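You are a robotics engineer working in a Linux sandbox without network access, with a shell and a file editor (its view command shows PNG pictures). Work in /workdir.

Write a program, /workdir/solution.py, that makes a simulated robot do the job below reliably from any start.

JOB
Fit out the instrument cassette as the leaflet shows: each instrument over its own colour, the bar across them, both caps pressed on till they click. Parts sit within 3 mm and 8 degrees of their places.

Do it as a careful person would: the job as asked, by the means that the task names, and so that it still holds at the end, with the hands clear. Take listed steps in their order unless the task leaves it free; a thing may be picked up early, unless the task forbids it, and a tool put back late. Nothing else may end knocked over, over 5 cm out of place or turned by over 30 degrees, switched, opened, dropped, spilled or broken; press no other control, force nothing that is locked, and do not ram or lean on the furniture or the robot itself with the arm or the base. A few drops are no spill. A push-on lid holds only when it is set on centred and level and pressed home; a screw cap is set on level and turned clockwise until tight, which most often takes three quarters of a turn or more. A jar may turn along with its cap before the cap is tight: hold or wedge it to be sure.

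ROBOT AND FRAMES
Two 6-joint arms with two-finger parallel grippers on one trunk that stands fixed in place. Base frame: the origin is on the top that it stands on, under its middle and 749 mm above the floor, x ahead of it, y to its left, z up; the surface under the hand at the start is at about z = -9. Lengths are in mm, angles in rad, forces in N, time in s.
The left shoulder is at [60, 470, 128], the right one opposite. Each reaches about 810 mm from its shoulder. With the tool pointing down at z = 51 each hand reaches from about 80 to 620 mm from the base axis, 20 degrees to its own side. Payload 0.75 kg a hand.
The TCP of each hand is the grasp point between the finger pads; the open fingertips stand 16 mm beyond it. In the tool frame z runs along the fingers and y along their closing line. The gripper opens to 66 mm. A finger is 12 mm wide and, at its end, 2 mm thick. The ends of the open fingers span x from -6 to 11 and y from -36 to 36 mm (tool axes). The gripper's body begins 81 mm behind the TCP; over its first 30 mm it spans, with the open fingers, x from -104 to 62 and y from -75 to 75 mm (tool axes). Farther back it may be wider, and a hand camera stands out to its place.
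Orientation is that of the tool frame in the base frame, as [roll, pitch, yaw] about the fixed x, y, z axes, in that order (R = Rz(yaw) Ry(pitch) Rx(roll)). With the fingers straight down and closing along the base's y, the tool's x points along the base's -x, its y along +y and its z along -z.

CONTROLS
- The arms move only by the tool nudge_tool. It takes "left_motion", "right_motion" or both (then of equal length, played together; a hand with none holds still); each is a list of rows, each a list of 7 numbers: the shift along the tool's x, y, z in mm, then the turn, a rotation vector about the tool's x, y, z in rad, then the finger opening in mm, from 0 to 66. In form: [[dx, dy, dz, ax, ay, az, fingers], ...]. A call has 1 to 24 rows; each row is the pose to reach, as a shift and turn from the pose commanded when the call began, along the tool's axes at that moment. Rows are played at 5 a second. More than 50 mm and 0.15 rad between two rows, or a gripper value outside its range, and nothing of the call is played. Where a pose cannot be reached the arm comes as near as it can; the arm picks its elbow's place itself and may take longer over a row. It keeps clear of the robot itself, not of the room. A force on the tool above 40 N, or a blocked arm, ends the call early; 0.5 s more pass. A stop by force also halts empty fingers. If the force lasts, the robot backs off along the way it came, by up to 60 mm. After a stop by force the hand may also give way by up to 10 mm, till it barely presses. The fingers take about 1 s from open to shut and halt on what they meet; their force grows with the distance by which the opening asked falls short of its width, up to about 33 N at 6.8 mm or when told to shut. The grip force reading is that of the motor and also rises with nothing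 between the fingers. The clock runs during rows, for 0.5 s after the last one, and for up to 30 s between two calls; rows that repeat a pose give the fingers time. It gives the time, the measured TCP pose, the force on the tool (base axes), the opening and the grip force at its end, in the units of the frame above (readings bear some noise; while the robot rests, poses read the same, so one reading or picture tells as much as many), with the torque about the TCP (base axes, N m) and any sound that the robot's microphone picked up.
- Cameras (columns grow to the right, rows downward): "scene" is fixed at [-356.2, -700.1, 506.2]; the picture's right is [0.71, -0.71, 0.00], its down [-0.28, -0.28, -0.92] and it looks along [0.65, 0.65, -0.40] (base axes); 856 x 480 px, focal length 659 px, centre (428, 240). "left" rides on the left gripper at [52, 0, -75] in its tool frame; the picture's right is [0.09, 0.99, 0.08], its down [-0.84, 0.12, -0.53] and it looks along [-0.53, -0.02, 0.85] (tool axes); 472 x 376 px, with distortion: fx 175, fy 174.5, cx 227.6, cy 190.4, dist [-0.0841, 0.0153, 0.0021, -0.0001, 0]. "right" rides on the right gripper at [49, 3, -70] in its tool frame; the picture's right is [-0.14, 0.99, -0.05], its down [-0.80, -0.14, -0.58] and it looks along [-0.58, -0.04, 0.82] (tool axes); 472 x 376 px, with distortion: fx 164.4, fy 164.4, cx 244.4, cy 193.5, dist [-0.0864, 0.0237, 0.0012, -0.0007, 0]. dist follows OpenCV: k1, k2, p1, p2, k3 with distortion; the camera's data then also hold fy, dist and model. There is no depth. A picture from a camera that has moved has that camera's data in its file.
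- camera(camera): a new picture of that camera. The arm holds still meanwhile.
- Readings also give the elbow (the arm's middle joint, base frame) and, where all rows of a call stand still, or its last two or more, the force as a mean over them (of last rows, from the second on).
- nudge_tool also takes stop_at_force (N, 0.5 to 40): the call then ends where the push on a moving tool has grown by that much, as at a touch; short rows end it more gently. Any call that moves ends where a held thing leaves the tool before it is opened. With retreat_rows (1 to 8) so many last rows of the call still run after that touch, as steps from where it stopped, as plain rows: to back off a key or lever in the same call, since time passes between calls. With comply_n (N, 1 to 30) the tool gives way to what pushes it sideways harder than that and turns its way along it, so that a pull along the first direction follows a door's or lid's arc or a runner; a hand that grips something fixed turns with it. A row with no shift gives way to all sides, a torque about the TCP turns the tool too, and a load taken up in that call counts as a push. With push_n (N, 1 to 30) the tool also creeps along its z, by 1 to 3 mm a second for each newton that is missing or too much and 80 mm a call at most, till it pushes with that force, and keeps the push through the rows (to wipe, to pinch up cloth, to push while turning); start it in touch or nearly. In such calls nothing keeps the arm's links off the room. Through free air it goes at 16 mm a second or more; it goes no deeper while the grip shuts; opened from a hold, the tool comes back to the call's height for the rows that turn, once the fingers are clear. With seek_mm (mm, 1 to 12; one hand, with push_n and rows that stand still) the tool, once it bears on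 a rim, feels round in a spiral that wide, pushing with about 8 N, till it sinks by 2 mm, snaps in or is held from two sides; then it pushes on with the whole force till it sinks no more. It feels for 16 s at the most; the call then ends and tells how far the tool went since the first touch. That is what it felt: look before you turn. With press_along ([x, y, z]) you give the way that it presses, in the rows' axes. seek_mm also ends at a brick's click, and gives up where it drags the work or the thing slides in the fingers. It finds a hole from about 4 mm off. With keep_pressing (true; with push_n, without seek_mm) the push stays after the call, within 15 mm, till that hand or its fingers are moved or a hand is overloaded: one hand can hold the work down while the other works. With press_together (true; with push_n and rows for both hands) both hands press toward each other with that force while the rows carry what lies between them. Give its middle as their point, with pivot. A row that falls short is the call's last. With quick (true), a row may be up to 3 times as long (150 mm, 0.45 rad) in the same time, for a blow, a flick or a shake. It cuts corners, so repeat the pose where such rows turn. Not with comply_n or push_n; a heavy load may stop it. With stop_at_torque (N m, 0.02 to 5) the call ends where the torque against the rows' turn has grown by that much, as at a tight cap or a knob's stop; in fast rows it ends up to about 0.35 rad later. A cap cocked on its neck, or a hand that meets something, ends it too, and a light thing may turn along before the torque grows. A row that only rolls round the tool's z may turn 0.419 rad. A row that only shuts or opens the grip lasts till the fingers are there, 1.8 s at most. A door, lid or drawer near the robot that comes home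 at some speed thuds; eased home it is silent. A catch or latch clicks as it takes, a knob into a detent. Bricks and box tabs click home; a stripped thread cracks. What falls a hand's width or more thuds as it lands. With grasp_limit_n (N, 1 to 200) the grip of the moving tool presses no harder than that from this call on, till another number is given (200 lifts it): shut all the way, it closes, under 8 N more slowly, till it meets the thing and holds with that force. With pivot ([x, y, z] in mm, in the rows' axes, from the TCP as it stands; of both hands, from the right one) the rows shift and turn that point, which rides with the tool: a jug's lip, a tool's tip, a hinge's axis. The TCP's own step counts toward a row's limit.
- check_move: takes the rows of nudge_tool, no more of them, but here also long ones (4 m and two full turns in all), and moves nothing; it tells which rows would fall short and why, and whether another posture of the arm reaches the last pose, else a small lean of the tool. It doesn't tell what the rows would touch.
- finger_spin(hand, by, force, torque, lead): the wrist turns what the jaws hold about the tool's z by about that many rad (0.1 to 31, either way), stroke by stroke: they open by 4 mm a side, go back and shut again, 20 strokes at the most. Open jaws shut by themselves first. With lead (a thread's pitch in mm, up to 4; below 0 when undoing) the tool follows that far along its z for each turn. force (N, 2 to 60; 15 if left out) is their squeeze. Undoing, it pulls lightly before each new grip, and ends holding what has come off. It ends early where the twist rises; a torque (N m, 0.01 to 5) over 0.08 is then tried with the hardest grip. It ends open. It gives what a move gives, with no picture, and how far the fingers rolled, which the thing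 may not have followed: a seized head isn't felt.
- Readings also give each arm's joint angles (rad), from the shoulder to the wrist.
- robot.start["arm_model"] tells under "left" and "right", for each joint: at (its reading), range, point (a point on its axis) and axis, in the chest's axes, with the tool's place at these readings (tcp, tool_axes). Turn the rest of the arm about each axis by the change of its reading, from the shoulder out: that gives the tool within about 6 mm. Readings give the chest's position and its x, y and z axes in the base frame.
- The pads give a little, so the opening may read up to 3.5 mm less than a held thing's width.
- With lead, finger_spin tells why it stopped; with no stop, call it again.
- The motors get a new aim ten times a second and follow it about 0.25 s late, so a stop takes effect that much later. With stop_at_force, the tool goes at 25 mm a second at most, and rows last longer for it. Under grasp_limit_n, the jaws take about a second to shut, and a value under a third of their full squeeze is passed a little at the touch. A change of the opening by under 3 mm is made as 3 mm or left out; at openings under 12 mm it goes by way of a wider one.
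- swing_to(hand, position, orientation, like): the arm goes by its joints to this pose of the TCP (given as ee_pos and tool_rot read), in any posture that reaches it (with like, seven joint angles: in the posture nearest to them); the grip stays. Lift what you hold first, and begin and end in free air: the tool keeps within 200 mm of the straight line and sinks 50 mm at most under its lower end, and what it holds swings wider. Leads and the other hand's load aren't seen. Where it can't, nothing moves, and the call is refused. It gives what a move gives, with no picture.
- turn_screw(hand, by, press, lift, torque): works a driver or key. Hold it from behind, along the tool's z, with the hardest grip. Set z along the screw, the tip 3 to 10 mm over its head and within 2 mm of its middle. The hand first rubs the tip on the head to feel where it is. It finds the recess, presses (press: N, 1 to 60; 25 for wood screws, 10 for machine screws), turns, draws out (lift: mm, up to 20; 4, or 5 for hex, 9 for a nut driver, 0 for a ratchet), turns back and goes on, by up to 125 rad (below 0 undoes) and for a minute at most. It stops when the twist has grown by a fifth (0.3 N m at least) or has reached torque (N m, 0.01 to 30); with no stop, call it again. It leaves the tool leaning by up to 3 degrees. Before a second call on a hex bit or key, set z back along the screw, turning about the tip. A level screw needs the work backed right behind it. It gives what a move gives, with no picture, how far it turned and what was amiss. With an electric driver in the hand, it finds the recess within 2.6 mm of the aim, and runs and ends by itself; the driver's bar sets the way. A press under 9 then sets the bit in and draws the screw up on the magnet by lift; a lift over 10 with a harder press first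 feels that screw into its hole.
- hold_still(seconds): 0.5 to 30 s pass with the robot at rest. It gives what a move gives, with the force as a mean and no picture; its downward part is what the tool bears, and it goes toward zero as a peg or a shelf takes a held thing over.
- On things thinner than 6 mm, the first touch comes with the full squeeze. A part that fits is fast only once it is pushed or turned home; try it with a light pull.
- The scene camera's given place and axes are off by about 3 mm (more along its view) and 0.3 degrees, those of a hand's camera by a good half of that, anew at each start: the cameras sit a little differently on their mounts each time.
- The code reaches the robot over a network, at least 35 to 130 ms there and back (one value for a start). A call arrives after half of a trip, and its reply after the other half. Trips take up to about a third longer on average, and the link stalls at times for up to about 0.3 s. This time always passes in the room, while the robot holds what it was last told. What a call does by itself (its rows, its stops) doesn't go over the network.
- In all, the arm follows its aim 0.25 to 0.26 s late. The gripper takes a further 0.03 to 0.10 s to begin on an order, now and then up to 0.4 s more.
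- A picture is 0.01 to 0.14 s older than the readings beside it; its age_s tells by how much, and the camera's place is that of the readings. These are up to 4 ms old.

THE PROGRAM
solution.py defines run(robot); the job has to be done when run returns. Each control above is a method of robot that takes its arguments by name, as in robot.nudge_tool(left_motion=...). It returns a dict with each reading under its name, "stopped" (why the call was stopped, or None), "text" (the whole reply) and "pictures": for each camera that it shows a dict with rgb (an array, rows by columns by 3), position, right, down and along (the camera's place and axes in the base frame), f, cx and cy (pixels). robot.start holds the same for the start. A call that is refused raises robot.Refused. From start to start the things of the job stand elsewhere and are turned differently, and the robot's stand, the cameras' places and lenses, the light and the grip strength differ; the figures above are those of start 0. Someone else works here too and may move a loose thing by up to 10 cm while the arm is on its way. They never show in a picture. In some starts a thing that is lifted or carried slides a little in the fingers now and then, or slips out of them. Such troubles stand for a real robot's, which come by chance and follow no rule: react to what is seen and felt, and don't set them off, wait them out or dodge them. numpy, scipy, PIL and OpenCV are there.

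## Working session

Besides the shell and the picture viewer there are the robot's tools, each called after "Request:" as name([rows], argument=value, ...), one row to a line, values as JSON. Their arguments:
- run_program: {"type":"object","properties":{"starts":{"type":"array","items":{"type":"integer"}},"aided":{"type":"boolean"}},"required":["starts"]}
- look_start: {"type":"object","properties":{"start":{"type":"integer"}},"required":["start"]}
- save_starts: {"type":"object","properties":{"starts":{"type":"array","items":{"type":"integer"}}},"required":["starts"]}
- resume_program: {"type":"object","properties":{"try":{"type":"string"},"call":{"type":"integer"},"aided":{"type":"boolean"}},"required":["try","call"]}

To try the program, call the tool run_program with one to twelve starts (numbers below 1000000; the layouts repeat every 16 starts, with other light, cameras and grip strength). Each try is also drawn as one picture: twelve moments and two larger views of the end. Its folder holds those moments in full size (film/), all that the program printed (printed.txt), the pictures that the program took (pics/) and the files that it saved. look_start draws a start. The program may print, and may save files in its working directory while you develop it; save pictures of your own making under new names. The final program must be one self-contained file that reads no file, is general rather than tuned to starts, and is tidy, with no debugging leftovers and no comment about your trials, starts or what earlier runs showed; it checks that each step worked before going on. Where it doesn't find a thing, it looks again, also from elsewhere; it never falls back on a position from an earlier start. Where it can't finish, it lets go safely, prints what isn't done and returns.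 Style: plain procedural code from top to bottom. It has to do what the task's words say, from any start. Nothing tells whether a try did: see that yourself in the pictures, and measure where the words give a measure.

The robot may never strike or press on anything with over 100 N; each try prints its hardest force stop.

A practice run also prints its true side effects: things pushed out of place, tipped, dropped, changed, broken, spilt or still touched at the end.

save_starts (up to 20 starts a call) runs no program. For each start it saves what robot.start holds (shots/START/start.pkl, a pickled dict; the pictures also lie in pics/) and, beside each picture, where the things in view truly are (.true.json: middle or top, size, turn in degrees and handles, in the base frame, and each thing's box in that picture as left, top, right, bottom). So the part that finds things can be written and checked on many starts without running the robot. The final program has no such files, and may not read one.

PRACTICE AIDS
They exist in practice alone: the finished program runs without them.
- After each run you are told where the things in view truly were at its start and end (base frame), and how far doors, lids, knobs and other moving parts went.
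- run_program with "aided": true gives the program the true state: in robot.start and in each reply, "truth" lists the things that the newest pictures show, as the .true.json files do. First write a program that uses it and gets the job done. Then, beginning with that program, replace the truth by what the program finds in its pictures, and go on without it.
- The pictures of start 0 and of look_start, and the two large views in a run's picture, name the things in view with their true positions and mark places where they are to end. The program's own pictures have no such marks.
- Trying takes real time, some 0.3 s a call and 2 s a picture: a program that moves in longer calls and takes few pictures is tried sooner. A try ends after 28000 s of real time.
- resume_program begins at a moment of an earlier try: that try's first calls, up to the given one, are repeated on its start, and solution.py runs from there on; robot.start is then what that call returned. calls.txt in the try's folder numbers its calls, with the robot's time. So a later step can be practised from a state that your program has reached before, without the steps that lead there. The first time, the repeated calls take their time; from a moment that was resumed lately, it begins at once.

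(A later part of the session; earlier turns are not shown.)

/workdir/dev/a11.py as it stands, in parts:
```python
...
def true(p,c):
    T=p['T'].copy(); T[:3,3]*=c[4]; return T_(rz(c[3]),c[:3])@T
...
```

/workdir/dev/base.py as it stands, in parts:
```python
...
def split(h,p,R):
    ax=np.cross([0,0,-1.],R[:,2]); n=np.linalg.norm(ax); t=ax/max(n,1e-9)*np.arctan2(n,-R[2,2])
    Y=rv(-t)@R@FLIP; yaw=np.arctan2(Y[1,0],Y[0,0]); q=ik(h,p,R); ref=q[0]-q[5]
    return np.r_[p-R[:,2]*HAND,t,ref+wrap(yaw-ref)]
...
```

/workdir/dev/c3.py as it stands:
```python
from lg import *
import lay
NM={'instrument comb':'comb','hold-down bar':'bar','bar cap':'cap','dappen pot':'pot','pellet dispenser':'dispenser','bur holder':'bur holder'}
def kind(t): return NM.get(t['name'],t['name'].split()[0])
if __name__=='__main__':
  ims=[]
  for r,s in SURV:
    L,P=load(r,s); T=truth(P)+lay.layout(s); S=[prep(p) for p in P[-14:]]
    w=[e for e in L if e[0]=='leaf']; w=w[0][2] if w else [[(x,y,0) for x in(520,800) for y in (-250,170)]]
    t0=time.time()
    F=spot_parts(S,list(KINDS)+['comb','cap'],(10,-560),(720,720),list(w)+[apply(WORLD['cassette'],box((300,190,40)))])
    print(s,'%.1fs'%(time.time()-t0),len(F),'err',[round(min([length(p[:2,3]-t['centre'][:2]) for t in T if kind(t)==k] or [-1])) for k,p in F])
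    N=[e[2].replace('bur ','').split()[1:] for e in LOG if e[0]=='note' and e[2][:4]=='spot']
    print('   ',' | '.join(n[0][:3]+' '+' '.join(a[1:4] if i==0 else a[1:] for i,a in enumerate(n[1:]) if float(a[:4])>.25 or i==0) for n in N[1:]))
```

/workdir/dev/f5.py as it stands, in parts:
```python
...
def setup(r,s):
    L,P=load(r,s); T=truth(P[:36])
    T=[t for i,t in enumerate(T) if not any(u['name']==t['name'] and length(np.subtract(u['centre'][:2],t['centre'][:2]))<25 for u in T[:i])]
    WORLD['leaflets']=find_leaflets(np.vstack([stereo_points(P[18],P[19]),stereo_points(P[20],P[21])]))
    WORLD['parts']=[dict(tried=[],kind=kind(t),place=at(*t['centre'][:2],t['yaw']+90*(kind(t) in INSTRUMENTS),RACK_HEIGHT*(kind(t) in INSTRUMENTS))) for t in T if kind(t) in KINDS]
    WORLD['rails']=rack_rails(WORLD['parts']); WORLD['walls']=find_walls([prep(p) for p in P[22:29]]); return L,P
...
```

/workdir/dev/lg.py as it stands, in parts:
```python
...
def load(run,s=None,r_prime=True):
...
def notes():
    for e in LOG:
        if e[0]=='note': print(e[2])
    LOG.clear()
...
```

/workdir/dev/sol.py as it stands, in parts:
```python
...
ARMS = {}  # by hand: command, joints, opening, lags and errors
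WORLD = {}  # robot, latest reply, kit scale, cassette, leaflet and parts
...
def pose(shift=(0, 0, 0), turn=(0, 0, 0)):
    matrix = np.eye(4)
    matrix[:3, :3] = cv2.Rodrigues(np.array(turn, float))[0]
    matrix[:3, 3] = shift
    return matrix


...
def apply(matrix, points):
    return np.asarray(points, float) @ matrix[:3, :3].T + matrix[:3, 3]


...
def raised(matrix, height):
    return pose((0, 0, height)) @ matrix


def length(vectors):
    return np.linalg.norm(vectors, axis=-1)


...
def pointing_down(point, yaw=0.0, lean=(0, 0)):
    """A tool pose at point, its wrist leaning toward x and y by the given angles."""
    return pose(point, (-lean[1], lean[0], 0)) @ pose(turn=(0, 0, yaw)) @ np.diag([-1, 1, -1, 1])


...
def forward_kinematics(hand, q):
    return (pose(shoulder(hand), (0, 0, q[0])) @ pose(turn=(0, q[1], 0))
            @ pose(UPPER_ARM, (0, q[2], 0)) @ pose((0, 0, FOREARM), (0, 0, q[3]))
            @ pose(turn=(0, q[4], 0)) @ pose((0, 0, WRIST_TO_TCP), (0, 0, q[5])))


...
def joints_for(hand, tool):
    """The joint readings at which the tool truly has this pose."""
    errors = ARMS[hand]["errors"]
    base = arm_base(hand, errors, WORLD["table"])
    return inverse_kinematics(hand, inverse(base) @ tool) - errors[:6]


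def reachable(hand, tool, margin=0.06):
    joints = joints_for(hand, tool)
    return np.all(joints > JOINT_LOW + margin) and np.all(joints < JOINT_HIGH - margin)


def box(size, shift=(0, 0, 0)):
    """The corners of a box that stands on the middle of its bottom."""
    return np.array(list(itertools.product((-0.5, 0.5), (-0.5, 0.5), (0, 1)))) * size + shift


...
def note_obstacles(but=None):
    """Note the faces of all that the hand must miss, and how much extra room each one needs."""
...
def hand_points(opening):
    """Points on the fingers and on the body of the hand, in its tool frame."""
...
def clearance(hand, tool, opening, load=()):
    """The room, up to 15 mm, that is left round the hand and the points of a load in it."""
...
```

```bash
cd /workdir/runs && ls | tail -20; grep -h misfits -A1 026_start15/notes.txt | cut -c1-300; grep -h misfits -A1 025_start15/notes.txt | cut -c1-300; ls 026_start17; cat 026_start17/printed.txt; tail -30 026_start17/notes.txt | cut -c1-200; cat /workdir/dev/f5.py
```

```text
022_start7
022_start8
023_start3
023_start6
025_start13
025_start15
025_start16
025_start18
025_start19
025_start20
025_start22
025_start25
025_start26
025_start27
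025_start28
025_start30
026_start13
026_start15
026_start17
026_start27
78 misfits [1.49 0.96 1.57 1.27 0.56 0.63 0.47 0.99 0.92 0.7  1.78 0.69 2.08 1.66 2.14 1.02 1.1  0.57] [302.18  97.71   4.  ] -84.69
78 left [  7.96  -3.19  -1.19 -45.78  -1.5  -33.86  -1.12  -0.24   1.19   3.12   0.27   0.05   0.03  -0.57  -0.42  -1.55   4.42]
79 misfits [0.93 0.76 1.63 1.04 1.16 1.27 1.57 0.77 1.2  0.35 1.07 0.79 1.31 1.5  1.45 1.04 1.44 1.31] [301.83  97.8    4.  ] -84.63
79 left [  7.5   -4.37  -0.66 -46.73  -0.77 -34.8   -1.16  -0.11   1.3    3.08   0.08  -0.08   0.03  -0.41  -0.34  -1.07   3.5 ]
calls.txt
film
film.png
log.pkl
notes.txt
pics
printed.txt
solution.py
Stopped, as the next part is out of reach. Not fitted: cap.
654 refused left hand would fall short: row 5, 6 (row 5: the arm would meet the robot's body; short by 36.0 mm and 0.07 rad; no clea
654 refused left hand would fall short: row 5, 6 (row 5: the arm would meet the robot's body; short by 5.0 mm and 0.017 rad; another
654 refused left hand would fall short: row 5, 6 (row 5: the arm would meet the robot's body; short by 38.0 mm and 0.14 rad; no clea
654 refused left hand would fall short: row 5, 6 (row 5: the arm would meet the robot's body; short by 12.0 mm and 0.017 rad; no cle
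654 refused left hand would fall short: row 5, 6 (row 5: the arm would meet the robot's body; short by 18.0 mm and 0.087 rad; no cle
654 refused left hand would fall short: row 5, 6 (row 5: the arm would meet the robot's body; short by 25.0 mm and 0.052 rad; no cle
654 refused left hand would fall short: row 5, 6 (row 5: the arm would meet the robot's body; short by 23.0 mm and 0.087 rad; no cle
654 refused left hand would fall short: row 5, 6 (row 5: the arm would meet the robot's body; short by 27.0 mm and 0.035 rad; no cle
654 refused left hand would fall short: row 5, 6 (row 5: the arm would meet the robot's body; short by 40.0 mm and 0.14 rad; no clea
654 refused left hand would fall short: row 5, 6 (row 5: the arm would meet the robot's body; short by 33.0 mm and 0.297 rad; no cle
654 refused left hand would fall short: row 5, 6 (row 5: the arm would meet the robot's body; short by 18.0 mm and 0.175 rad; no cle
654 refused left hand would fall short: row 5, 6 (row 5: the arm would meet the robot's body; short by 36.0 mm and 0.122 rad; no cle
654 refused left hand would fall short: row 6 (row 6: the arm would meet the robot's body; short by 41.0 mm and 0.017 rad; no clear 
654 refused left hand would fall short: row 6 (row 6: the arm would meet the robot's body; short by 59.0 mm and 0.035 rad; no clear 
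654 refused left hand would fall short: row 5, 6 (row 5: the arm would meet the robot's body; short by 22.0 mm and 0.244 rad; no cle
654 refused left hand would fall short: row 5, 6 (row 5: the arm would meet the robot's body; short by 30.0 mm and 0.052 rad; no cle
654 refused left hand would fall short: row 5, 6 (row 5: the arm would meet the robot's body; short by 17.0 mm and 0.035 rad; no cle
654 refused left hand would fall short: row 5, 6 (row 5: the arm would meet the robot's body; short by 13.0 mm and 0.07 rad; no clea
654 refused left hand would fall short: row 5, 6 (row 5: the arm would meet the robot's body; short by 14.0 mm and 0.035 rad; no cle
654 refused left hand would fall short: row 5, 6 (row 5: the arm would meet the robot's body; short by 30.0 mm and 0.122 rad; no cle
654 refused left hand would fall short: row 5, 6 (row 5: the arm would meet the robot's body; short by 28.0 mm and 0.052 rad; no cle
654 refused left hand would fall short: row 5, 6 (row 5: the arm would meet the robot's body; short by 43.0 mm and 0.157 rad; no cle
654 refused left hand would fall short: row 5, 6 (row 5: the arm would meet the robot's body; short by 10.0 mm and 0.052 rad; anothe
654 refused left hand would fall short: row 5, 6 (row 5: the arm would meet the robot's body; short by 26.0 mm and 0.279 rad; no cle
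654 refused left hand would fall short: row 5, 6 (row 5: the arm would meet the robot's body; short by 36.0 mm and 0.07 rad; no clea
654 refused left hand would fall short: row 5, 6 (row 5: the arm would meet the robot's body; short by 5.0 mm and 0.017 rad; another
654 refused left hand would fall short: row 5, 6 (row 5: the arm would meet the robot's body; short by 38.0 mm and 0.14 rad; no clea
654 refused left hand would fall short: row 5, 6 (row 5: the arm would meet the robot's body; short by 33.0 mm and 0.297 rad; no cle
654 refused left hand would fall short: row 5, 6 (row 5: the arm would meet the robot's body; short by 18.0 mm and 0.175 rad; no cle
691 cpu 74.99
from lg import *
from c3 import kind
def setup(r,s):
    L,P=load(r,s); T=truth(P[:36])
    T=[t for i,t in enumerate(T) if not any(u['name']==t['name'] and length(np.subtract(u['centre'][:2],t['centre'][:2]))<25 for u in T[:i])]
    WORLD['leaflets']=find_leaflets(np.vstack([stereo_points(P[18],P[19]),stereo_points(P[20],P[21])]))
    WORLD['parts']=[dict(tried=[],kind=kind(t),place=at(*t['centre'][:2],t['yaw']+90*(kind(t) in INSTRUMENTS),RACK_HEIGHT*(kind(t) in INSTRUMENTS))) for t in T if kind(t) in KINDS]
    WORLD['rails']=rack_rails(WORLD['parts']); WORLD['walls']=find_walls([prep(p) for p in P[22:29]]); return L,P
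if __name__=='__main__':
  for d in sorted(glob.glob('/workdir/runs/025_*')+glob.glob('/workdir/runs/022_start[578]')+glob.glob('/workdir/runs/019_start1'))[int(sys.argv[1])::2]:
    r,s=int(d[14:17]),int(d.split('start')[1]); L,P=setup(r,s); o=[]
    for k,seat in leaflet_steps(INSTRUMENTS):
        pl=[b for p in WORLD['parts'] if p['kind']==k and 'seat' not in p for b in [plan_step(p,seat)] if b]
        if not pl: o.append(k+' NONE'); continue
        b=min(pl,key=lambda b:b['cost']); p=b['part']; note_obstacles(p); rm=[]
        for t,g in ((p['place']@b['approach'],b['gap']),(b['target']@b['grip'],RELEASE_GAP)): rm.append(min(clearance(b['hand'],raised(t,h),b['width']+g) for h in (0,8,16,30)))
        if b['cost']>2.8 or min(rm)<1: o.append('%s %s%.1f rm%.0f/%.0f ln%.2f;'%(k[:4],b['hand'][0],b['cost'],*rm,abs(b['approach'][2,1])))
        p.update(seat=seat,place=WORLD['cassette']@seat)
    print(s,*o,flush=True)
```

```bash
cd /workdir/runs && ls 026_start17/film | head -30; ls 026_start17/pics | head -5; ls ../shots; ls ../shots/17 ../shots/1 2>/dev/null
```

```text
00_0s.png
01_28s.png
02_58s.png
03_100s.png
04_129s.png
05_170s.png
06_214s.png
07_267s.png
08_334s.png
09_460s.png
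10_569s.png
11_691s.png
000_left.json
000_left.png
000_right.json
000_right.png
000_scene.json
0
1
10
11
12
13
14
15
16
17
2
25
3
32
33
4
41
49
5
6
7
8
9
../shots/1:
pics
start.pkl

../shots/17:
pics
start.pkl
```

```bash
cd /workdir/dev && cat lg.py | head -40; cat > k1.py <<'EOF'
import sys,re,glob
import numpy as np
for d in sorted(glob.glob('/workdir/runs/%03d_*'%int(sys.argv[1]))):
    kind=None; tot={}; order=[]
    for l in open(d+'/notes.txt'):
        w=l.split()
        if w[1]=='====': kind=w[2]+'@'+w[0]; order.append(kind); tot[kind]=np.zeros(2)
        if w[1]=='cassette' and kind:
            m=re.findall(r'\[([^\[\]]*)\]',l)
            v=np.array(m[-2].split(),float); tot[kind]+=v[:2]
    print(d[14:], np.round(sum(tot.values()),0), *['%s%s'%(k,np.round(tot[k],0)) for k in order if np.hypot(*tot[k])>3])
EOF
python3 k1.py 26; python3 k1.py 25
```

```text
import pickle,time,glob,sys,numpy as np,cv2
sys.path.insert(0,'/workdir/dev')
import sol
from sol import *
from mont import mont
np.set_printoptions(precision=2,suppress=True,linewidth=170)
def show(ims,cols=2,sc=1.0,f='a'): mont([np.ascontiguousarray(i[...,::-1]) for i in ims],f'/workdir/v/{f}.png',cols,sc)
def load(run,s=None,r_prime=True):
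    d=glob.glob('/workdir/runs/%03d_start%s'%(run,'*' if s is None else s))[0]
    L=pickle.load(open(d+'/log.pkl','rb')); LOG.clear()
    for e in L:
        if e[0]=='cal': WORLD.update(e[2],reply={'time_s':0},walls=[]); ARMS.update(e[3])
    P=[dict(e[1],truth=e[2]) for e in L if e[0]=='pic']
    for a in ARMS.values(): a['tints']=np.ones((1,3))
    if r_prime and len(P)>35: [prep(dict(P[i])) for i in (23,24,25,30,31,32)]
    return L,P
def notes():
    for e in LOG:
        if e[0]=='note': print(e[2])
    LOG.clear()
from cam import ruler
def plane(p,F,x0,x1,y0,y1,res,step=10,gain=1,gamma=1):
    X,Y=np.meshgrid(np.arange(x0,x1,res),np.arange(y1,y0,-res))
    im=sample(p['rgb'],project(p,apply(inverse(p['view'])@F,np.dstack([X,Y,0*X]))))
    im=np.clip((im/255.)**gamma*255*gain,0,255).astype(np.uint8)
    return ruler(im,x0,y1,res,step) if step else im
def old6():
    load(11); from cam import pics
    P=pics('006_start0')
    for k,p in enumerate(P):
        h=p['hand']=p['name']; p['joints']=inverse_kinematics(h,stated_pose(p)@inverse(ARMS[h]['mount'])); p['view']=camera_pose(p,ARMS[h]['errors'],WORLD['table']); p['tool']=tool_pose(h,p['joints']); p['width']=p['read'][h+'_gripper_width']; p['id']=k
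    return P
SIDE=np.array([[1,0,0,0],[0,0,-1,0],[0,1,0,0],[0,0,0,1.]])
def at(x,y,yaw,z=0): return pose((x,y,z),(0,0,np.radians(yaw)))
def prep(p):
    p['free']=free_of_fingers(p); p['colour']=balanced(p); return p
def truth(P): return list({(t['name'],round(t['centre'][0]/5),round(t['centre'][1]/5)):t for p in P for t in p['truth'] or []}.values())
def edge(p):
    im=p['rgb'].copy(); m=p['free'].astype(np.uint8); im[m!=cv2.dilate(m,np.ones((3,3)))]=(255,0,0); return im
SURV=[(10,0),(12,1),(12,3),(12,4),(12,9),(12,10),(12,11),(12,12),(12,14)]
026_start13 [1. 4.] cap@714[1. 3.]
026_start15 [-1. -1.]
026_start17 [-3. -1.] orange@261[-3. -0.]
026_start27 [-0.  1.]
025_start13 [-0.  0.]
025_start15 [72.  1.] black@433[12.  5.] black@505[25. 10.] black@618[12.  2.] black@730[3. 1.] black@905[ 21. -18.]
025_start16 [1. 3.]
025_start18 [-21.   7.] comb@210[-6.  0.] comb@297[-12.   3.] bar@871[-5.  2.]
025_start19 [ 2. -0.]
025_start20 [1. 0.]
025_start22 [3. 1.] dispenser@491[3. 1.]
025_start25 [-1.  2.]
025_start26 [2. 0.]
025_start27 [4. 0.] dispenser@474[3. 2.]
025_start28 [3. 1.]
025_start30 [2. 4.] comb@194[2. 3.]
```

View /workdir/runs/026_start17/film.png

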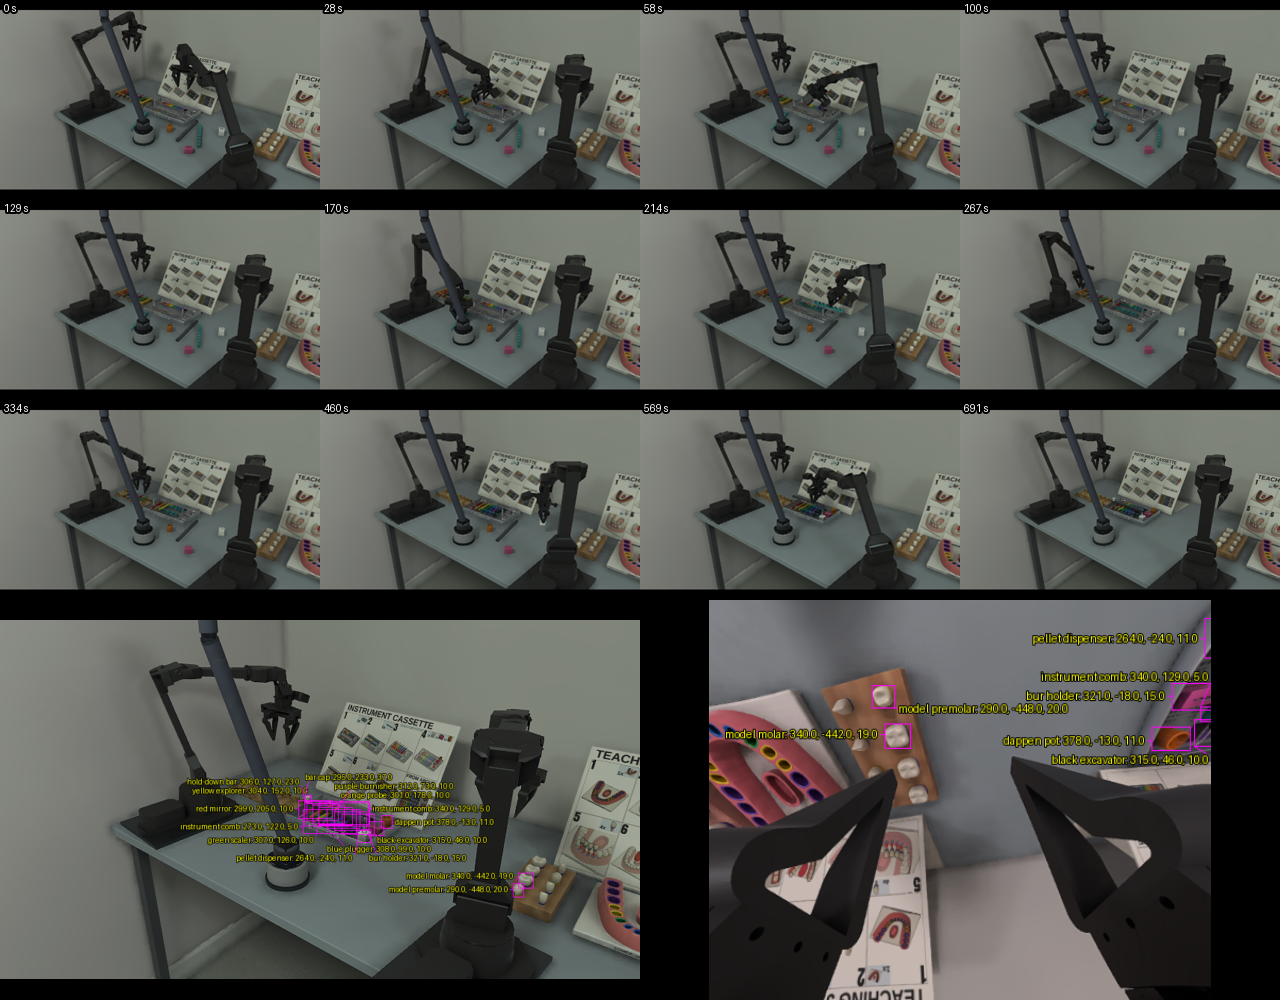

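```bash
cd /workdir/dev && cat pv.py; grep -n "spot cap\|edge" ../runs/026_start17/notes.txt; python3 pv.py 2 1.3 26:17:22 26:17:27 26:17:28 26:17:23; python3 - <<'EOF'
import json,glob
for s in (1,17,33,49):
    for f in glob.glob('/workdir/shots/%d/pics/*.true.json'%s):
        T=json.load(open(f))
        T=T if isinstance(T,list) else T.get('things',T)
        for t in T:
            if 'cap' in t['name']: print(s,f[-22:],t['name'],t.get('centre'),t.get('size'))
EOF
```

```text
from lg import *
# pv.py cols scale run:start:id|tTIME ...
ims=[]; C={}
for a in sys.argv[3:]:
    r,s,*I=a.split(':')
    L,P=load(int(r),s); t=0; T={}
    for e in L:
        if e[0]=='move': t=e[4]['time_s']
        if e[0]=='pic': T[e[1]['id']]=t
    for i in I:
        i=min(T,key=lambda k:abs(T[k]-float(i[1:]))) if i[0]=='t' else int(i)
        ims.append(label(P[i]['rgb'].copy(),'s%s #%d t%d'%(s,i,T[i])))
show(ims,int(sys.argv[1]),float(sys.argv[2]))
45:151 spot cap 0.81@390,603 0.75@148,578 0.18@690,-239
46:151 spot cap 0.75@148,578 0.20@694,-216 0.18@690,-239
47:151 edge 0.06 [238.75 636.06] 0.1
1 cs/000_scene.true.json bar cap [385.0, 607.0, -2.0] [19.0, 19.0, 16.0]
1 cs/000_scene.true.json bar cap [142.0, 579.0, -2.0] [19.0, 19.0, 16.0]
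1 cs/000_right.true.json bar cap [385.0, 607.0, -2.0] [19.0, 19.0, 16.0]
1 cs/000_right.true.json bar cap [142.0, 579.0, -2.0] [19.0, 19.0, 16.0]
1 ics/000_left.true.json bar cap [385.0, 607.0, -2.0] [19.0, 19.0, 16.0]
1 ics/000_left.true.json bar cap [142.0, 579.0, -2.0] [19.0, 19.0, 16.0]
17 cs/000_scene.true.json bar cap [385.0, 607.0, -2.0] [19.0, 19.0, 16.0]
17 cs/000_scene.true.json bar cap [142.0, 579.0, -2.0] [19.0, 19.0, 16.0]
17 cs/000_right.true.json bar cap [385.0, 607.0, -2.0] [19.0, 19.0, 16.0]
17 cs/000_right.true.json bar cap [142.0, 579.0, -2.0] [19.0, 19.0, 16.0]
17 ics/000_left.true.json bar cap [385.0, 607.0, -2.0] [19.0, 19.0, 16.0]
17 ics/000_left.true.json bar cap [142.0, 579.0, -2.0] [19.0, 19.0, 16.0]
33 cs/000_scene.true.json bar cap [385.0, 607.0, -2.0] [19.0, 19.0, 16.0]
33 cs/000_scene.true.json bar cap [142.0, 579.0, -2.0] [19.0, 19.0, 16.0]
33 cs/000_right.true.json bar cap [385.0, 607.0, -2.0] [19.0, 19.0, 16.0]
33 cs/000_right.true.json bar cap [142.0, 579.0, -2.0] [19.0, 19.0, 16.0]
33 ics/000_left.true.json bar cap [385.0, 607.0, -2.0] [19.0, 19.0, 16.0]
33 ics/000_left.true.json bar cap [142.0, 579.0, -2.0] [19.0, 19.0, 16.0]
49 cs/000_scene.true.json bar cap [385.0, 607.0, -2.0] [19.0, 19.0, 16.0]
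49 cs/000_right.true.json bar cap [385.0, 607.0, -2.0] [19.0, 19.0, 16.0]
49 ics/000_left.true.json bar cap [385.0, 607.0, -2.0] [19.0, 19.0, 16.0]
```

View /workdir/v/a.png

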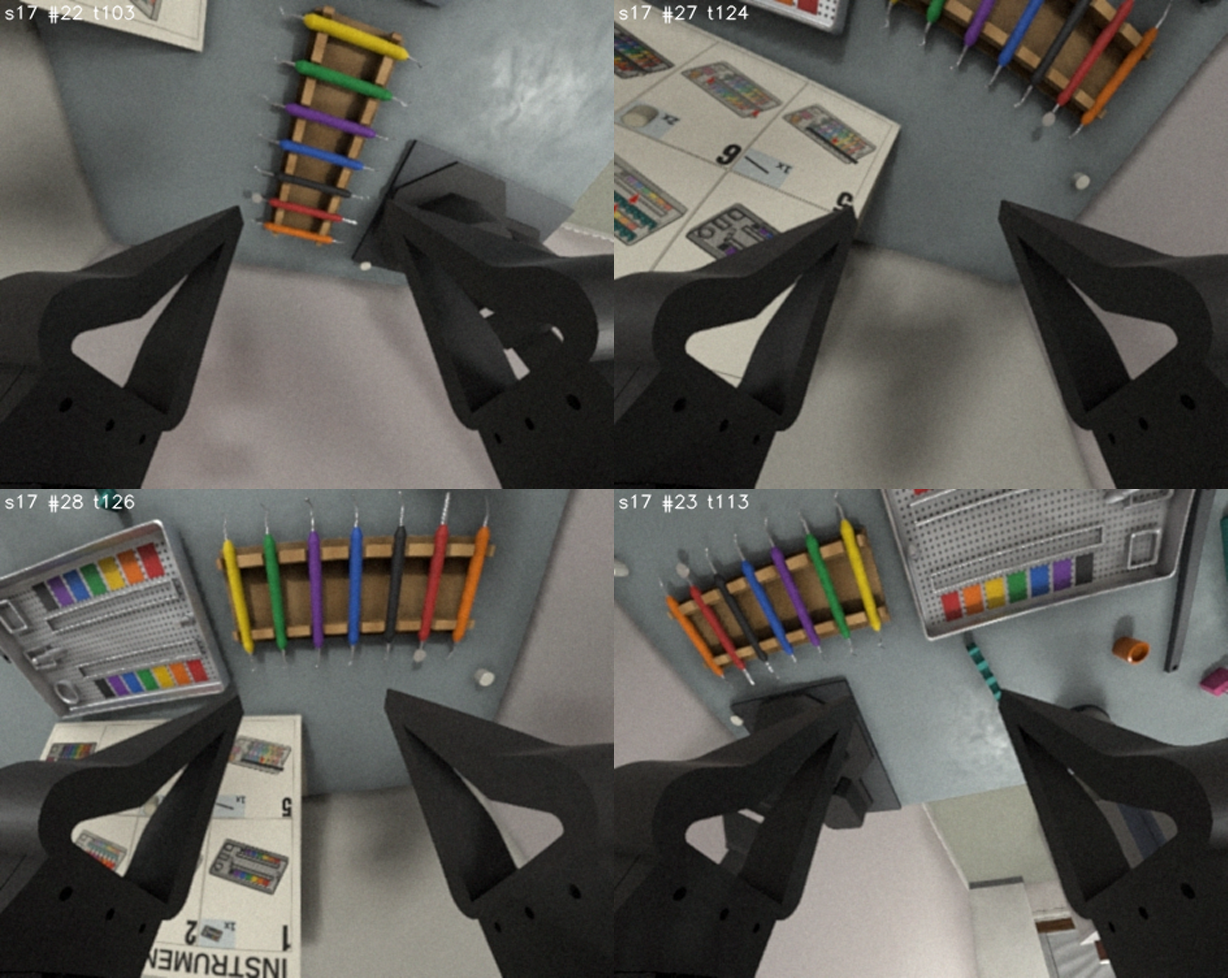

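```bash
cd /workdir && ls runs | tr '\n' ' '; echo; ls dev | tr '\n' ' '; echo; for r in runs/00[3-9]* runs/01[3-9]_start1 runs/02[0-4]_start1*; do [ -d $r ] && echo $r $(wc -l < $r/solution.py) $(wc -l < $r/calls.txt) $(ls $r/pics | wc -l) $(head -c 100 $r/printed.txt | tr '\n' ' '); done
```

```text
002_start3 003_start0 004_start0 004_start1 004_start2 004_start3 005_start0 005_start1 005_start2 006_start0 008_start2 008_start4 008_start5 009_start0 009_start2 009_start4 009_start7 010_start0 011_start0 012_start1 012_start10 012_start11 012_start12 012_start14 012_start3 012_start4 012_start9 013_start0 014_start3 014_start6 015_start3 016_start3 017_start3 018_start0 018_start3 019_start1 019_start2 019_start4 019_start5 019_start7 019_start8 020_start1 021_start1 022_start4 022_start5 022_start7 022_start8 023_start3 023_start6 025_start13 025_start15 025_start16 025_start18 025_start19 025_start20 025_start22 025_start25 025_start26 025_start27 025_start28 025_start30 026_start13 026_start15 026_start17 026_start27 
a1.py a10.py a11.py a12.py a13.py a2.py a3.py a4.py a5.py a6.py a7.py a8.py a9.py b1.py b2.py b3.py b4.py bar.pkl base.py c0.py c1.py c2.py c3.py c3b.py c4.py c5.py c6.py c7.py c8.py c9.py cal.pkl cal2.pkl cal3.pkl cam.py chk.pkl d1.py d2.py d3.py d4.py d5.py d6.py droptest.txt e1.py e2.py e3.py e4.py e5.py ed.py f1.py f2.py f3.py f4.py f5.py f6.py f7.py f8.py f9.py fits.py g1.py g2.py g3.py g4.py g5.py g6.py g7.py h1.py h10.py h11.py h12.py h13.py h14.py h2.py h3.py h4.py h5.py h6.py h7.py h8.py h9.py k1.py kin.py lay.py lg.py lying.pkl mont.py mosaic.npy n.sh p6.pkl plot.py pv.py sm.py sol.py src_023 survey_snip.txt 
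runs/003_start0 57 40 44 ['Refused', '__class__', '__copy__', '__deepcopy__', '__delattr__', '__dict__', '__dir__', '__doc__'
runs/004_start0 79 244 162 right t=1.8 cmd [ 300. -400. 250.] err [ 3.2 1.5 -2.8] [0.2 0.52 0.32] F [9.8, 3.3, 6.2] g 66.0 N
runs/004_start1 79 244 162 right t=1.4 cmd [ 300. -400. 250.] err [ 4.4 -0.4 -3.2] [-0.21 0.4 -0.09] F [12.7, 2.8, 5.2] g 66
runs/004_start2 79 243 162 right t=1.5 cmd [ 300. -400. 250.] err [ 3.4 0.7 -2.6] [-0.21 0.17 0.03] F [11.2, 1.4, 4.5] g 65
runs/004_start3 79 243 162 right t=2.4 cmd [ 300. -400. 250.] err [ 2.8 0.9 -1.5] [0.61 0.17 0.09] F [11.4, 3.3, 3.7] g 66.0
runs/005_start0 86 251 162
runs/005_start1 86 248 162
runs/005_start2 86 248 162
runs/006_start0 109 267 70 stopped in row 1 (right hand): the force on the tool passed its limit at 49 N (the readings are from
runs/008_start2 533 69 56 misfits [16.28 12.56 4.63 14.56 2.75 3.8 6.86 11.7 12.75 9.74 5.11 4.33 3.88 8.14 18.44
runs/008_start4 533 133 82 misfits [ 3.43 2.99 4.03 13.34 2.24 3.18 2.21 6.59 2.26 8.26 3.49 7.32 3.92 3.22 4.49
runs/008_start5 533 134 80 misfits [3.5 2.05 0.7 2.4 1.07 3. 1.93 1.82 3.56 2. 0.88 3.39 1.19 1.9 2.42 0.83 2.39 1.03]
runs/009_start0 594 47 42 misfits [1.02 0.78 0.93 0.75 0.99 0.6 0.74 0.78 1.29 1.24 0.9 0.84 1.21 0.28 0.56 1.36 0.54 1.16]
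runs/009_start2 594 122 80 misfits [0.68 1.76 0.58 0.72 0.59 0.56 0.48 1.45 1.55 1.83 0.51 0.44 1.06 0.89 0.6 1.33 0.81 0.75]
runs/009_start4 594 47 42 misfits [1.27 1.11 1.23 1.11 0.79 0.61 0.82 0.55 2.04 1.58 1.19 1.04 0.63 0.94 0.81 0.8 0.93 1.87]
runs/009_start7 594 157 86 misfits [0.79 0.74 0.69 1.68 1.32 0.53 1.41 0.97 2.54 2.42 1.05 0.85 0.79 1.28 0.6 0.71 1. 3.08]
runs/019_start1 1385 492 294 skip cap
runs/020_start1 1625 166 6 164
runs/021_start1 1629 268 6 560 [279.9 559.5 88.7] [2.5, -1.1, 5.8] 620 [279.5 619.2 88.1] [11.0, -3.1, -2.6] 635 [279.8 634.4
```

```bash
cd /workdir && cat runs/021_start1/printed.txt | head -60; tail -48 runs/021_start1/solution.py; ls runs/021_start1 runs/020_start1; cat dev/f8.py | head -50; cat dev/f9.py | head -50
```

```text
560 [279.9 559.5  88.7] [2.5, -1.1, 5.8]
620 [279.5 619.2  88.1] [11.0, -3.1, -2.6]
635 [279.8 634.4  88.4] [12.0, -2.2, -4.1]
645 [279.6 644.7  87.9] [11.3, -1.2, -2.3]
655 [280.5 651.2  88.4] [-5.5, -14.5, -1.3]
Traceback (most recent call last):
  File "solution.py", line 1627, in run
    follow("left", [pointing_down((280, y, 90), np.pi / 2, (0, -0.9)) @ pose((0, 0, -16))], 0, step=10 if y > 630 else 45, free=False)
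    ~~~~~~^^^^^^^^^^^^^^^^^^^^^^^^^^^^^^^^^^^^^^^^^^^^^^^^^^^^^^^^^^^^^^^^^^^^^^^^^^^^^^^^^^^^^^^^^^^^^^^^^^^^^^^^^^^^^^^^^^^^^^^^^^^^
  File "solution.py", line 299, in follow
    drive(hand, commands, opening, step, rest=1 + int(abs(joints - arm["joints"]).max() > 0.1))
    ~~~~~^^^^^^^^^^^^^^^^^^^^^^^^^^^^^^^^^^^^^^^^^^^^^^^^^^^^^^^^^^^^^^^^^^^^^^^^^^^^^^^^^^^^^^
  File "solution.py", line 273, in drive
    raise Setback(f"the {hand} arm stopped: {stop}")
<run_path>.Setback: the left arm stopped: stopped in row 4 (left hand): the force on the tool passed its limit at 60 N (the readings are from after the stop); the commanded pose is now the measured one
def retire():
    """Put down whatever is held and take both hands clear."""
    for hand in sorted(SIDES, key=lambda hand: hand != WORLD["working"]):
        for _ in range(3):
            try:
                back_off(hand)
                park(hand)
                break
            except (Setback, WORLD["robot"].Refused) as setback:
                print(f"While clearing the hands: {setback}")


def run(robot):
    wake(robot)
    steps = leaflet_steps(INSTRUMENTS)
    try:
        steps = prepare()
        while steps:
            fit_in(*steps[0])
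            steps.pop(0)
        print("The cassette is fitted out.")
    except (Setback, RuntimeError, robot.Refused) as trouble:
        print(f"Stopped, as {trouble}. Not fitted: {', '.join(kind for kind, _ in steps)}.")
    retire()


job = run  #DBG
def run(robot):  #DBG
    try: job(robot)  #DBG
    except Exception: print(traceback.format_exc()[-500:])  #DBG
    note("cpu", time.process_time())  #DBG
    pickle.dump(LOG, open("log.pkl", "wb"))  #DBG
    open("notes.txt", "w").write("".join("%.0f %s\n" % e[1:] for e in LOG if e[0] == "note"))  #DBG


def run(robot):
    wake(robot); ARMS["left"]["errors"] = np.array([-0.027716044902649884, 0.0033497584143274473, 0.0020812430380262223, 0.057118340207847375, -0.027233353368448322, -0.015429908706596138, -0.5751254453913038, -0.5984529895758182, 0.43858576139061684, -0.0004943126115593646, 0.0014059283236994944, 0.000962102581364666, -0.04678168571474777, -2.0463342226108123, -0.5216678268294993, 0.0033827019396011123, -0.004896274212212715]); WORLD["table"] = -9.853474; park("left"); R = []; g = np.random.default_rng(0)
    while len(R) < 260:
        d, lean, yaw, op = g.uniform(-0.8, 0.2), g.uniform(0, 0.7), g.uniform(0.1, 1.5) + np.pi * g.integers(2), g.choice([27, 35, 60])
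        tool = pointing_down((142 + g.uniform(-3, 15), 579 + g.uniform(-3, 10), g.choice([3, 10, 30, 60])), yaw, (lean * np.cos(d), lean * np.sin(d))) @ pose((0, 0, -16))
        if not reachable("left", tool, 0): continue
        r = robot.check_move(**rows_for("left", np.linspace(ARMS["left"]["command"], joints_for("left", tool), 5)[1:], float(op)))
        R.append((d, lean, op, forward_kinematics("left", joints_for("left", tool)), joints_for("left", tool), r["text"], tool))
    pickle.dump(R, open("probe.pkl", "wb"))
    for y in (560, 620, 635, 645, 655, 665, 675, 685, 695, 705):
        follow("left", [pointing_down((280, y, 90), np.pi / 2, (0, -0.9)) @ pose((0, 0, -16))], 0, step=10 if y > 630 else 45, free=False)
        t = tips_of(tool_pose("left")); print(y, t.round(1), WORLD["reply"]["left_force"])
        if t[1] < y - 7: break
runs/020_start1:
calls.txt
film
film.png
pics
printed.txt
probe.pkl
solution.py

runs/021_start1:
calls.txt
film
film.png
pics
printed.txt
probe.pkl
solution.py
from lg import *
L,P=load(19,1)
show([plane(P[i],pose(),420,800,520,900,.95,50,gain=g) for i,g in ((18,1.6),(27,2),(28,2.2))],3)
print([P[i]['view'][:3,3] for i in (18,27,28)])
from f5 import *
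from scipy.optimize import differential_evolution as de
A=pickle.load(open('../runs/020_start1/probe.pkl','rb')); B=pickle.load(open('../runs/021_start1/probe.pkl','rb'))
R=A+B; ok=np.array(['short by' not in r[5] for r in R]); T=np.array([r[3] for r in R])
def gap(T,x):
    a,b,r,a2,b2,r2,h,c=x
    P=np.array([(c,a,b,1),(c,-a,b,1),(c,a2,b2,1),(c,-a2,b2,1)]); W=(T@P.T).transpose(0,2,1)[...,:3]-(60,470,0)
    return (np.hypot(length(W[...,:2]),np.maximum(W[...,2]-h,0))-(r,r,r2,r2)).min(1)
f=lambda x:np.logaddexp(0,-gap(T,x)*(2*ok-1)*1.5).sum()
x=np.array([36.92,-25.58,137.5,16.49,-86.64,157.09,50.41,0]) #[(0,70),(-40,20),(60,170),(0,90),(-150,-20),(60,200),(-40,140),(-20,20)],seed=1,maxiter=300,tol=1e-4).x; print(x,((gap(T,x)>0)!=ok).sum())
L,P=setup(19,1); p=[p for p in WORLD['parts'] if p['kind']=='cap' and p['place'][0,3]<200][0]; note_obstacles(p)
WORLD['indoors']=np.vstack([WORLD['indoors'],np.linspace((142,579),(385,607),12)]); O=[]
for yaw,pi,le,off in itertools.product(np.arange(0,6.28,.26),PITCHES,LEANS,(17,-17)):
    t=pointing_down((142,579,3+5*abs(pi)+33*abs(le)*.8),yaw)@pose((0,off,0),(le,0,0))@pose(turn=(0,pi,0))@pose((0,0,-16))
    g=gap(forward_kinematics('left',joints_for('left',t))[None],x)[0]
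    if g>-4: c=clearance('left',t,66); O.append((min(3*g,c),g,c,yaw,pi,le,off))
O=np.array(sorted(O,reverse=True)); print(O[O[:,5]==0][:6]); print(O[O[:,5]!=0][:8])
```

```bash
cd /workdir/dev && cat > k2.py <<'EOF'
from f5 import *
from scipy.optimize import differential_evolution as de
A=pickle.load(open('../runs/020_start1/probe.pkl','rb')); B=pickle.load(open('../runs/021_start1/probe.pkl','rb'))
R=A+B; ok=np.array(['short by' not in r[5] for r in R]); T=np.array([r[3] for r in R])
def gap(T,x=np.array([36.92,-25.58,137.5,16.49,-86.64,157.09,50.41,0])):
    a,b,r,a2,b2,r2,h,c=x
    P=np.array([(c,a,b,1),(c,-a,b,1),(c,a2,b2,1),(c,-a2,b2,1)]); W=(T@P.T).transpose(0,2,1)[...,:3]-(60,470,0)
    return (np.hypot(length(W[...,:2]),np.maximum(W[...,2]-h,0))-(r,r,r2,r2)).min(1)
if __name__=='__main__':
  print(len(ok),ok.sum(),((gap(T)>0)!=ok).sum(), gap(T)[(gap(T)>0)!=ok])
  L,P=setup(26,17); print(ARMS['left']['errors'][:6]*1000)
  p=[p for p in WORLD['parts'] if p['kind']=='cap' and p['place'][0,3]<200][0]
  WORLD['parts']=[p]; print(WORLD['rails'][0].round())
  WORLD['walls']=[apply(pose((280,653,0),(0,0,.1)),box((2000,2000,2000),(0,1000,-500)))]
  note_obstacles(p)
  def ev(t,op):
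    g=gap(raised(t,-10)[None])[0]; c=clearance('left',t,op); f=apply(t,hand_points(op)[0])[:,2].min()
    return g,c,f,gap(forward_kinematics('left',joints_for('left',t))[None])[0]
  for le in (0,.15,.3,.45,.6):
    def mk(x): return pointing_down((142,579,3+5*abs(x[1])+.4*19.4*le),x[0])@pose(turn=(le*np.sign(x[2]),0,0))@pose(turn=(0,x[1],0))@pose((0,0,-16))
    def f(x):
        t=mk(x); g,c,_,_=ev(t,26); return -g+5*max(0,-2-c)+100*(not reachable('left',t))
    x=de(f,[(0,6.3),(-.9,.9),(-1,1)],seed=1,maxiter=40,popsize=20,polish=False).x; print('grip',le,x,np.round(ev(mk(x),26),1),-mk(x)[:3,2])
  for a in (0,.4,.8,-.4):
    def mk(x):
        t=pointing_down((142-17*np.cos(a),579-17*np.sin(a),5),x[0])@pose(turn=(x[2],0,0))@pose(turn=(0,x[1],0))@pose((0,0,-16)); return t
    def f(x):
        t=mk(x); g,c,_,_=ev(t,0); return -g+5*max(0,-2-c)+100*(not reachable('left',t))
    x=de(f,[(0,6.3),(-.9,.9),(-1,1)],seed=1,maxiter=40,popsize=20,polish=False).x; print('drag',a,x,np.round(ev(mk(x),0),1),-mk(x)[:3,2])
EOF
time python3 k2.py
```

```text
424 163 33 [ -8.31   2.65 -10.     0.92   0.87  -1.58   1.3   -5.86  -4.56   5.29  -3.81   1.06   1.06  -2.84   7.98   2.45   1.98  -0.58   1.3    1.7    0.68  -0.84   0.39   1.57
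  -2.34  -0.98  -0.87  -1.86   3.49  -1.33  -0.89  -3.81  -0.97]
[-27.55   3.9    2.37  57.46 -27.68 -15.07]
[[233. 271.  14.]
 [233. 271.  23.]
 [228. 559.  14.]
 [228. 559.  23.]
 [247. 271.  14.]
 [247. 271.  23.]
 [242. 559.  14.]
 [242. 559.  23.]]
grip 0 [ 2.85 -0.77 -0.71] [-18.6  -2.    2.7 -24.2] [ 0.67 -0.2   0.72]
grip 0.15 [ 6.19  0.64 -0.44] [-15.5  -2.    2.8 -20.7] [ 0.59 -0.17  0.79]
grip 0.3 [ 0.08  0.62 -0.15] [ -9.4  -2.    1.9 -14.8] [ 0.6  -0.19  0.78]
grip 0.45 [ 0.56  0.28 -0.15] [ 1.4 -2.   0.6 -4. ] [ 0.45 -0.21  0.87]
grip 0.6 [ 3.91 -0.38  0.37] [15.5 -2.  -0.5  7.5] [ 0.63 -0.12  0.77]
drag 0 [ 0.65  0.28 -0.66] [ -8.4  -2.    3.2 -15.2] [ 0.57 -0.3   0.76]
drag 0.4 [ 4.03 -0.4   0.6 ] [ 1.7 -2.   2.2 -6.1] [ 0.65 -0.03  0.76]
drag 0.8 [ 3.92 -0.48  0.56] [ 3.3 -2.   1.8 -4.3] [ 0.66 -0.01  0.75]
drag -0.4 [ 0.56  0.32 -0.64] [ -6.5  -1.9   3.1 -13.4] [ 0.57 -0.31  0.76]
real	0m15.662s
user	0m15.691s
sys	0m0.140s
```

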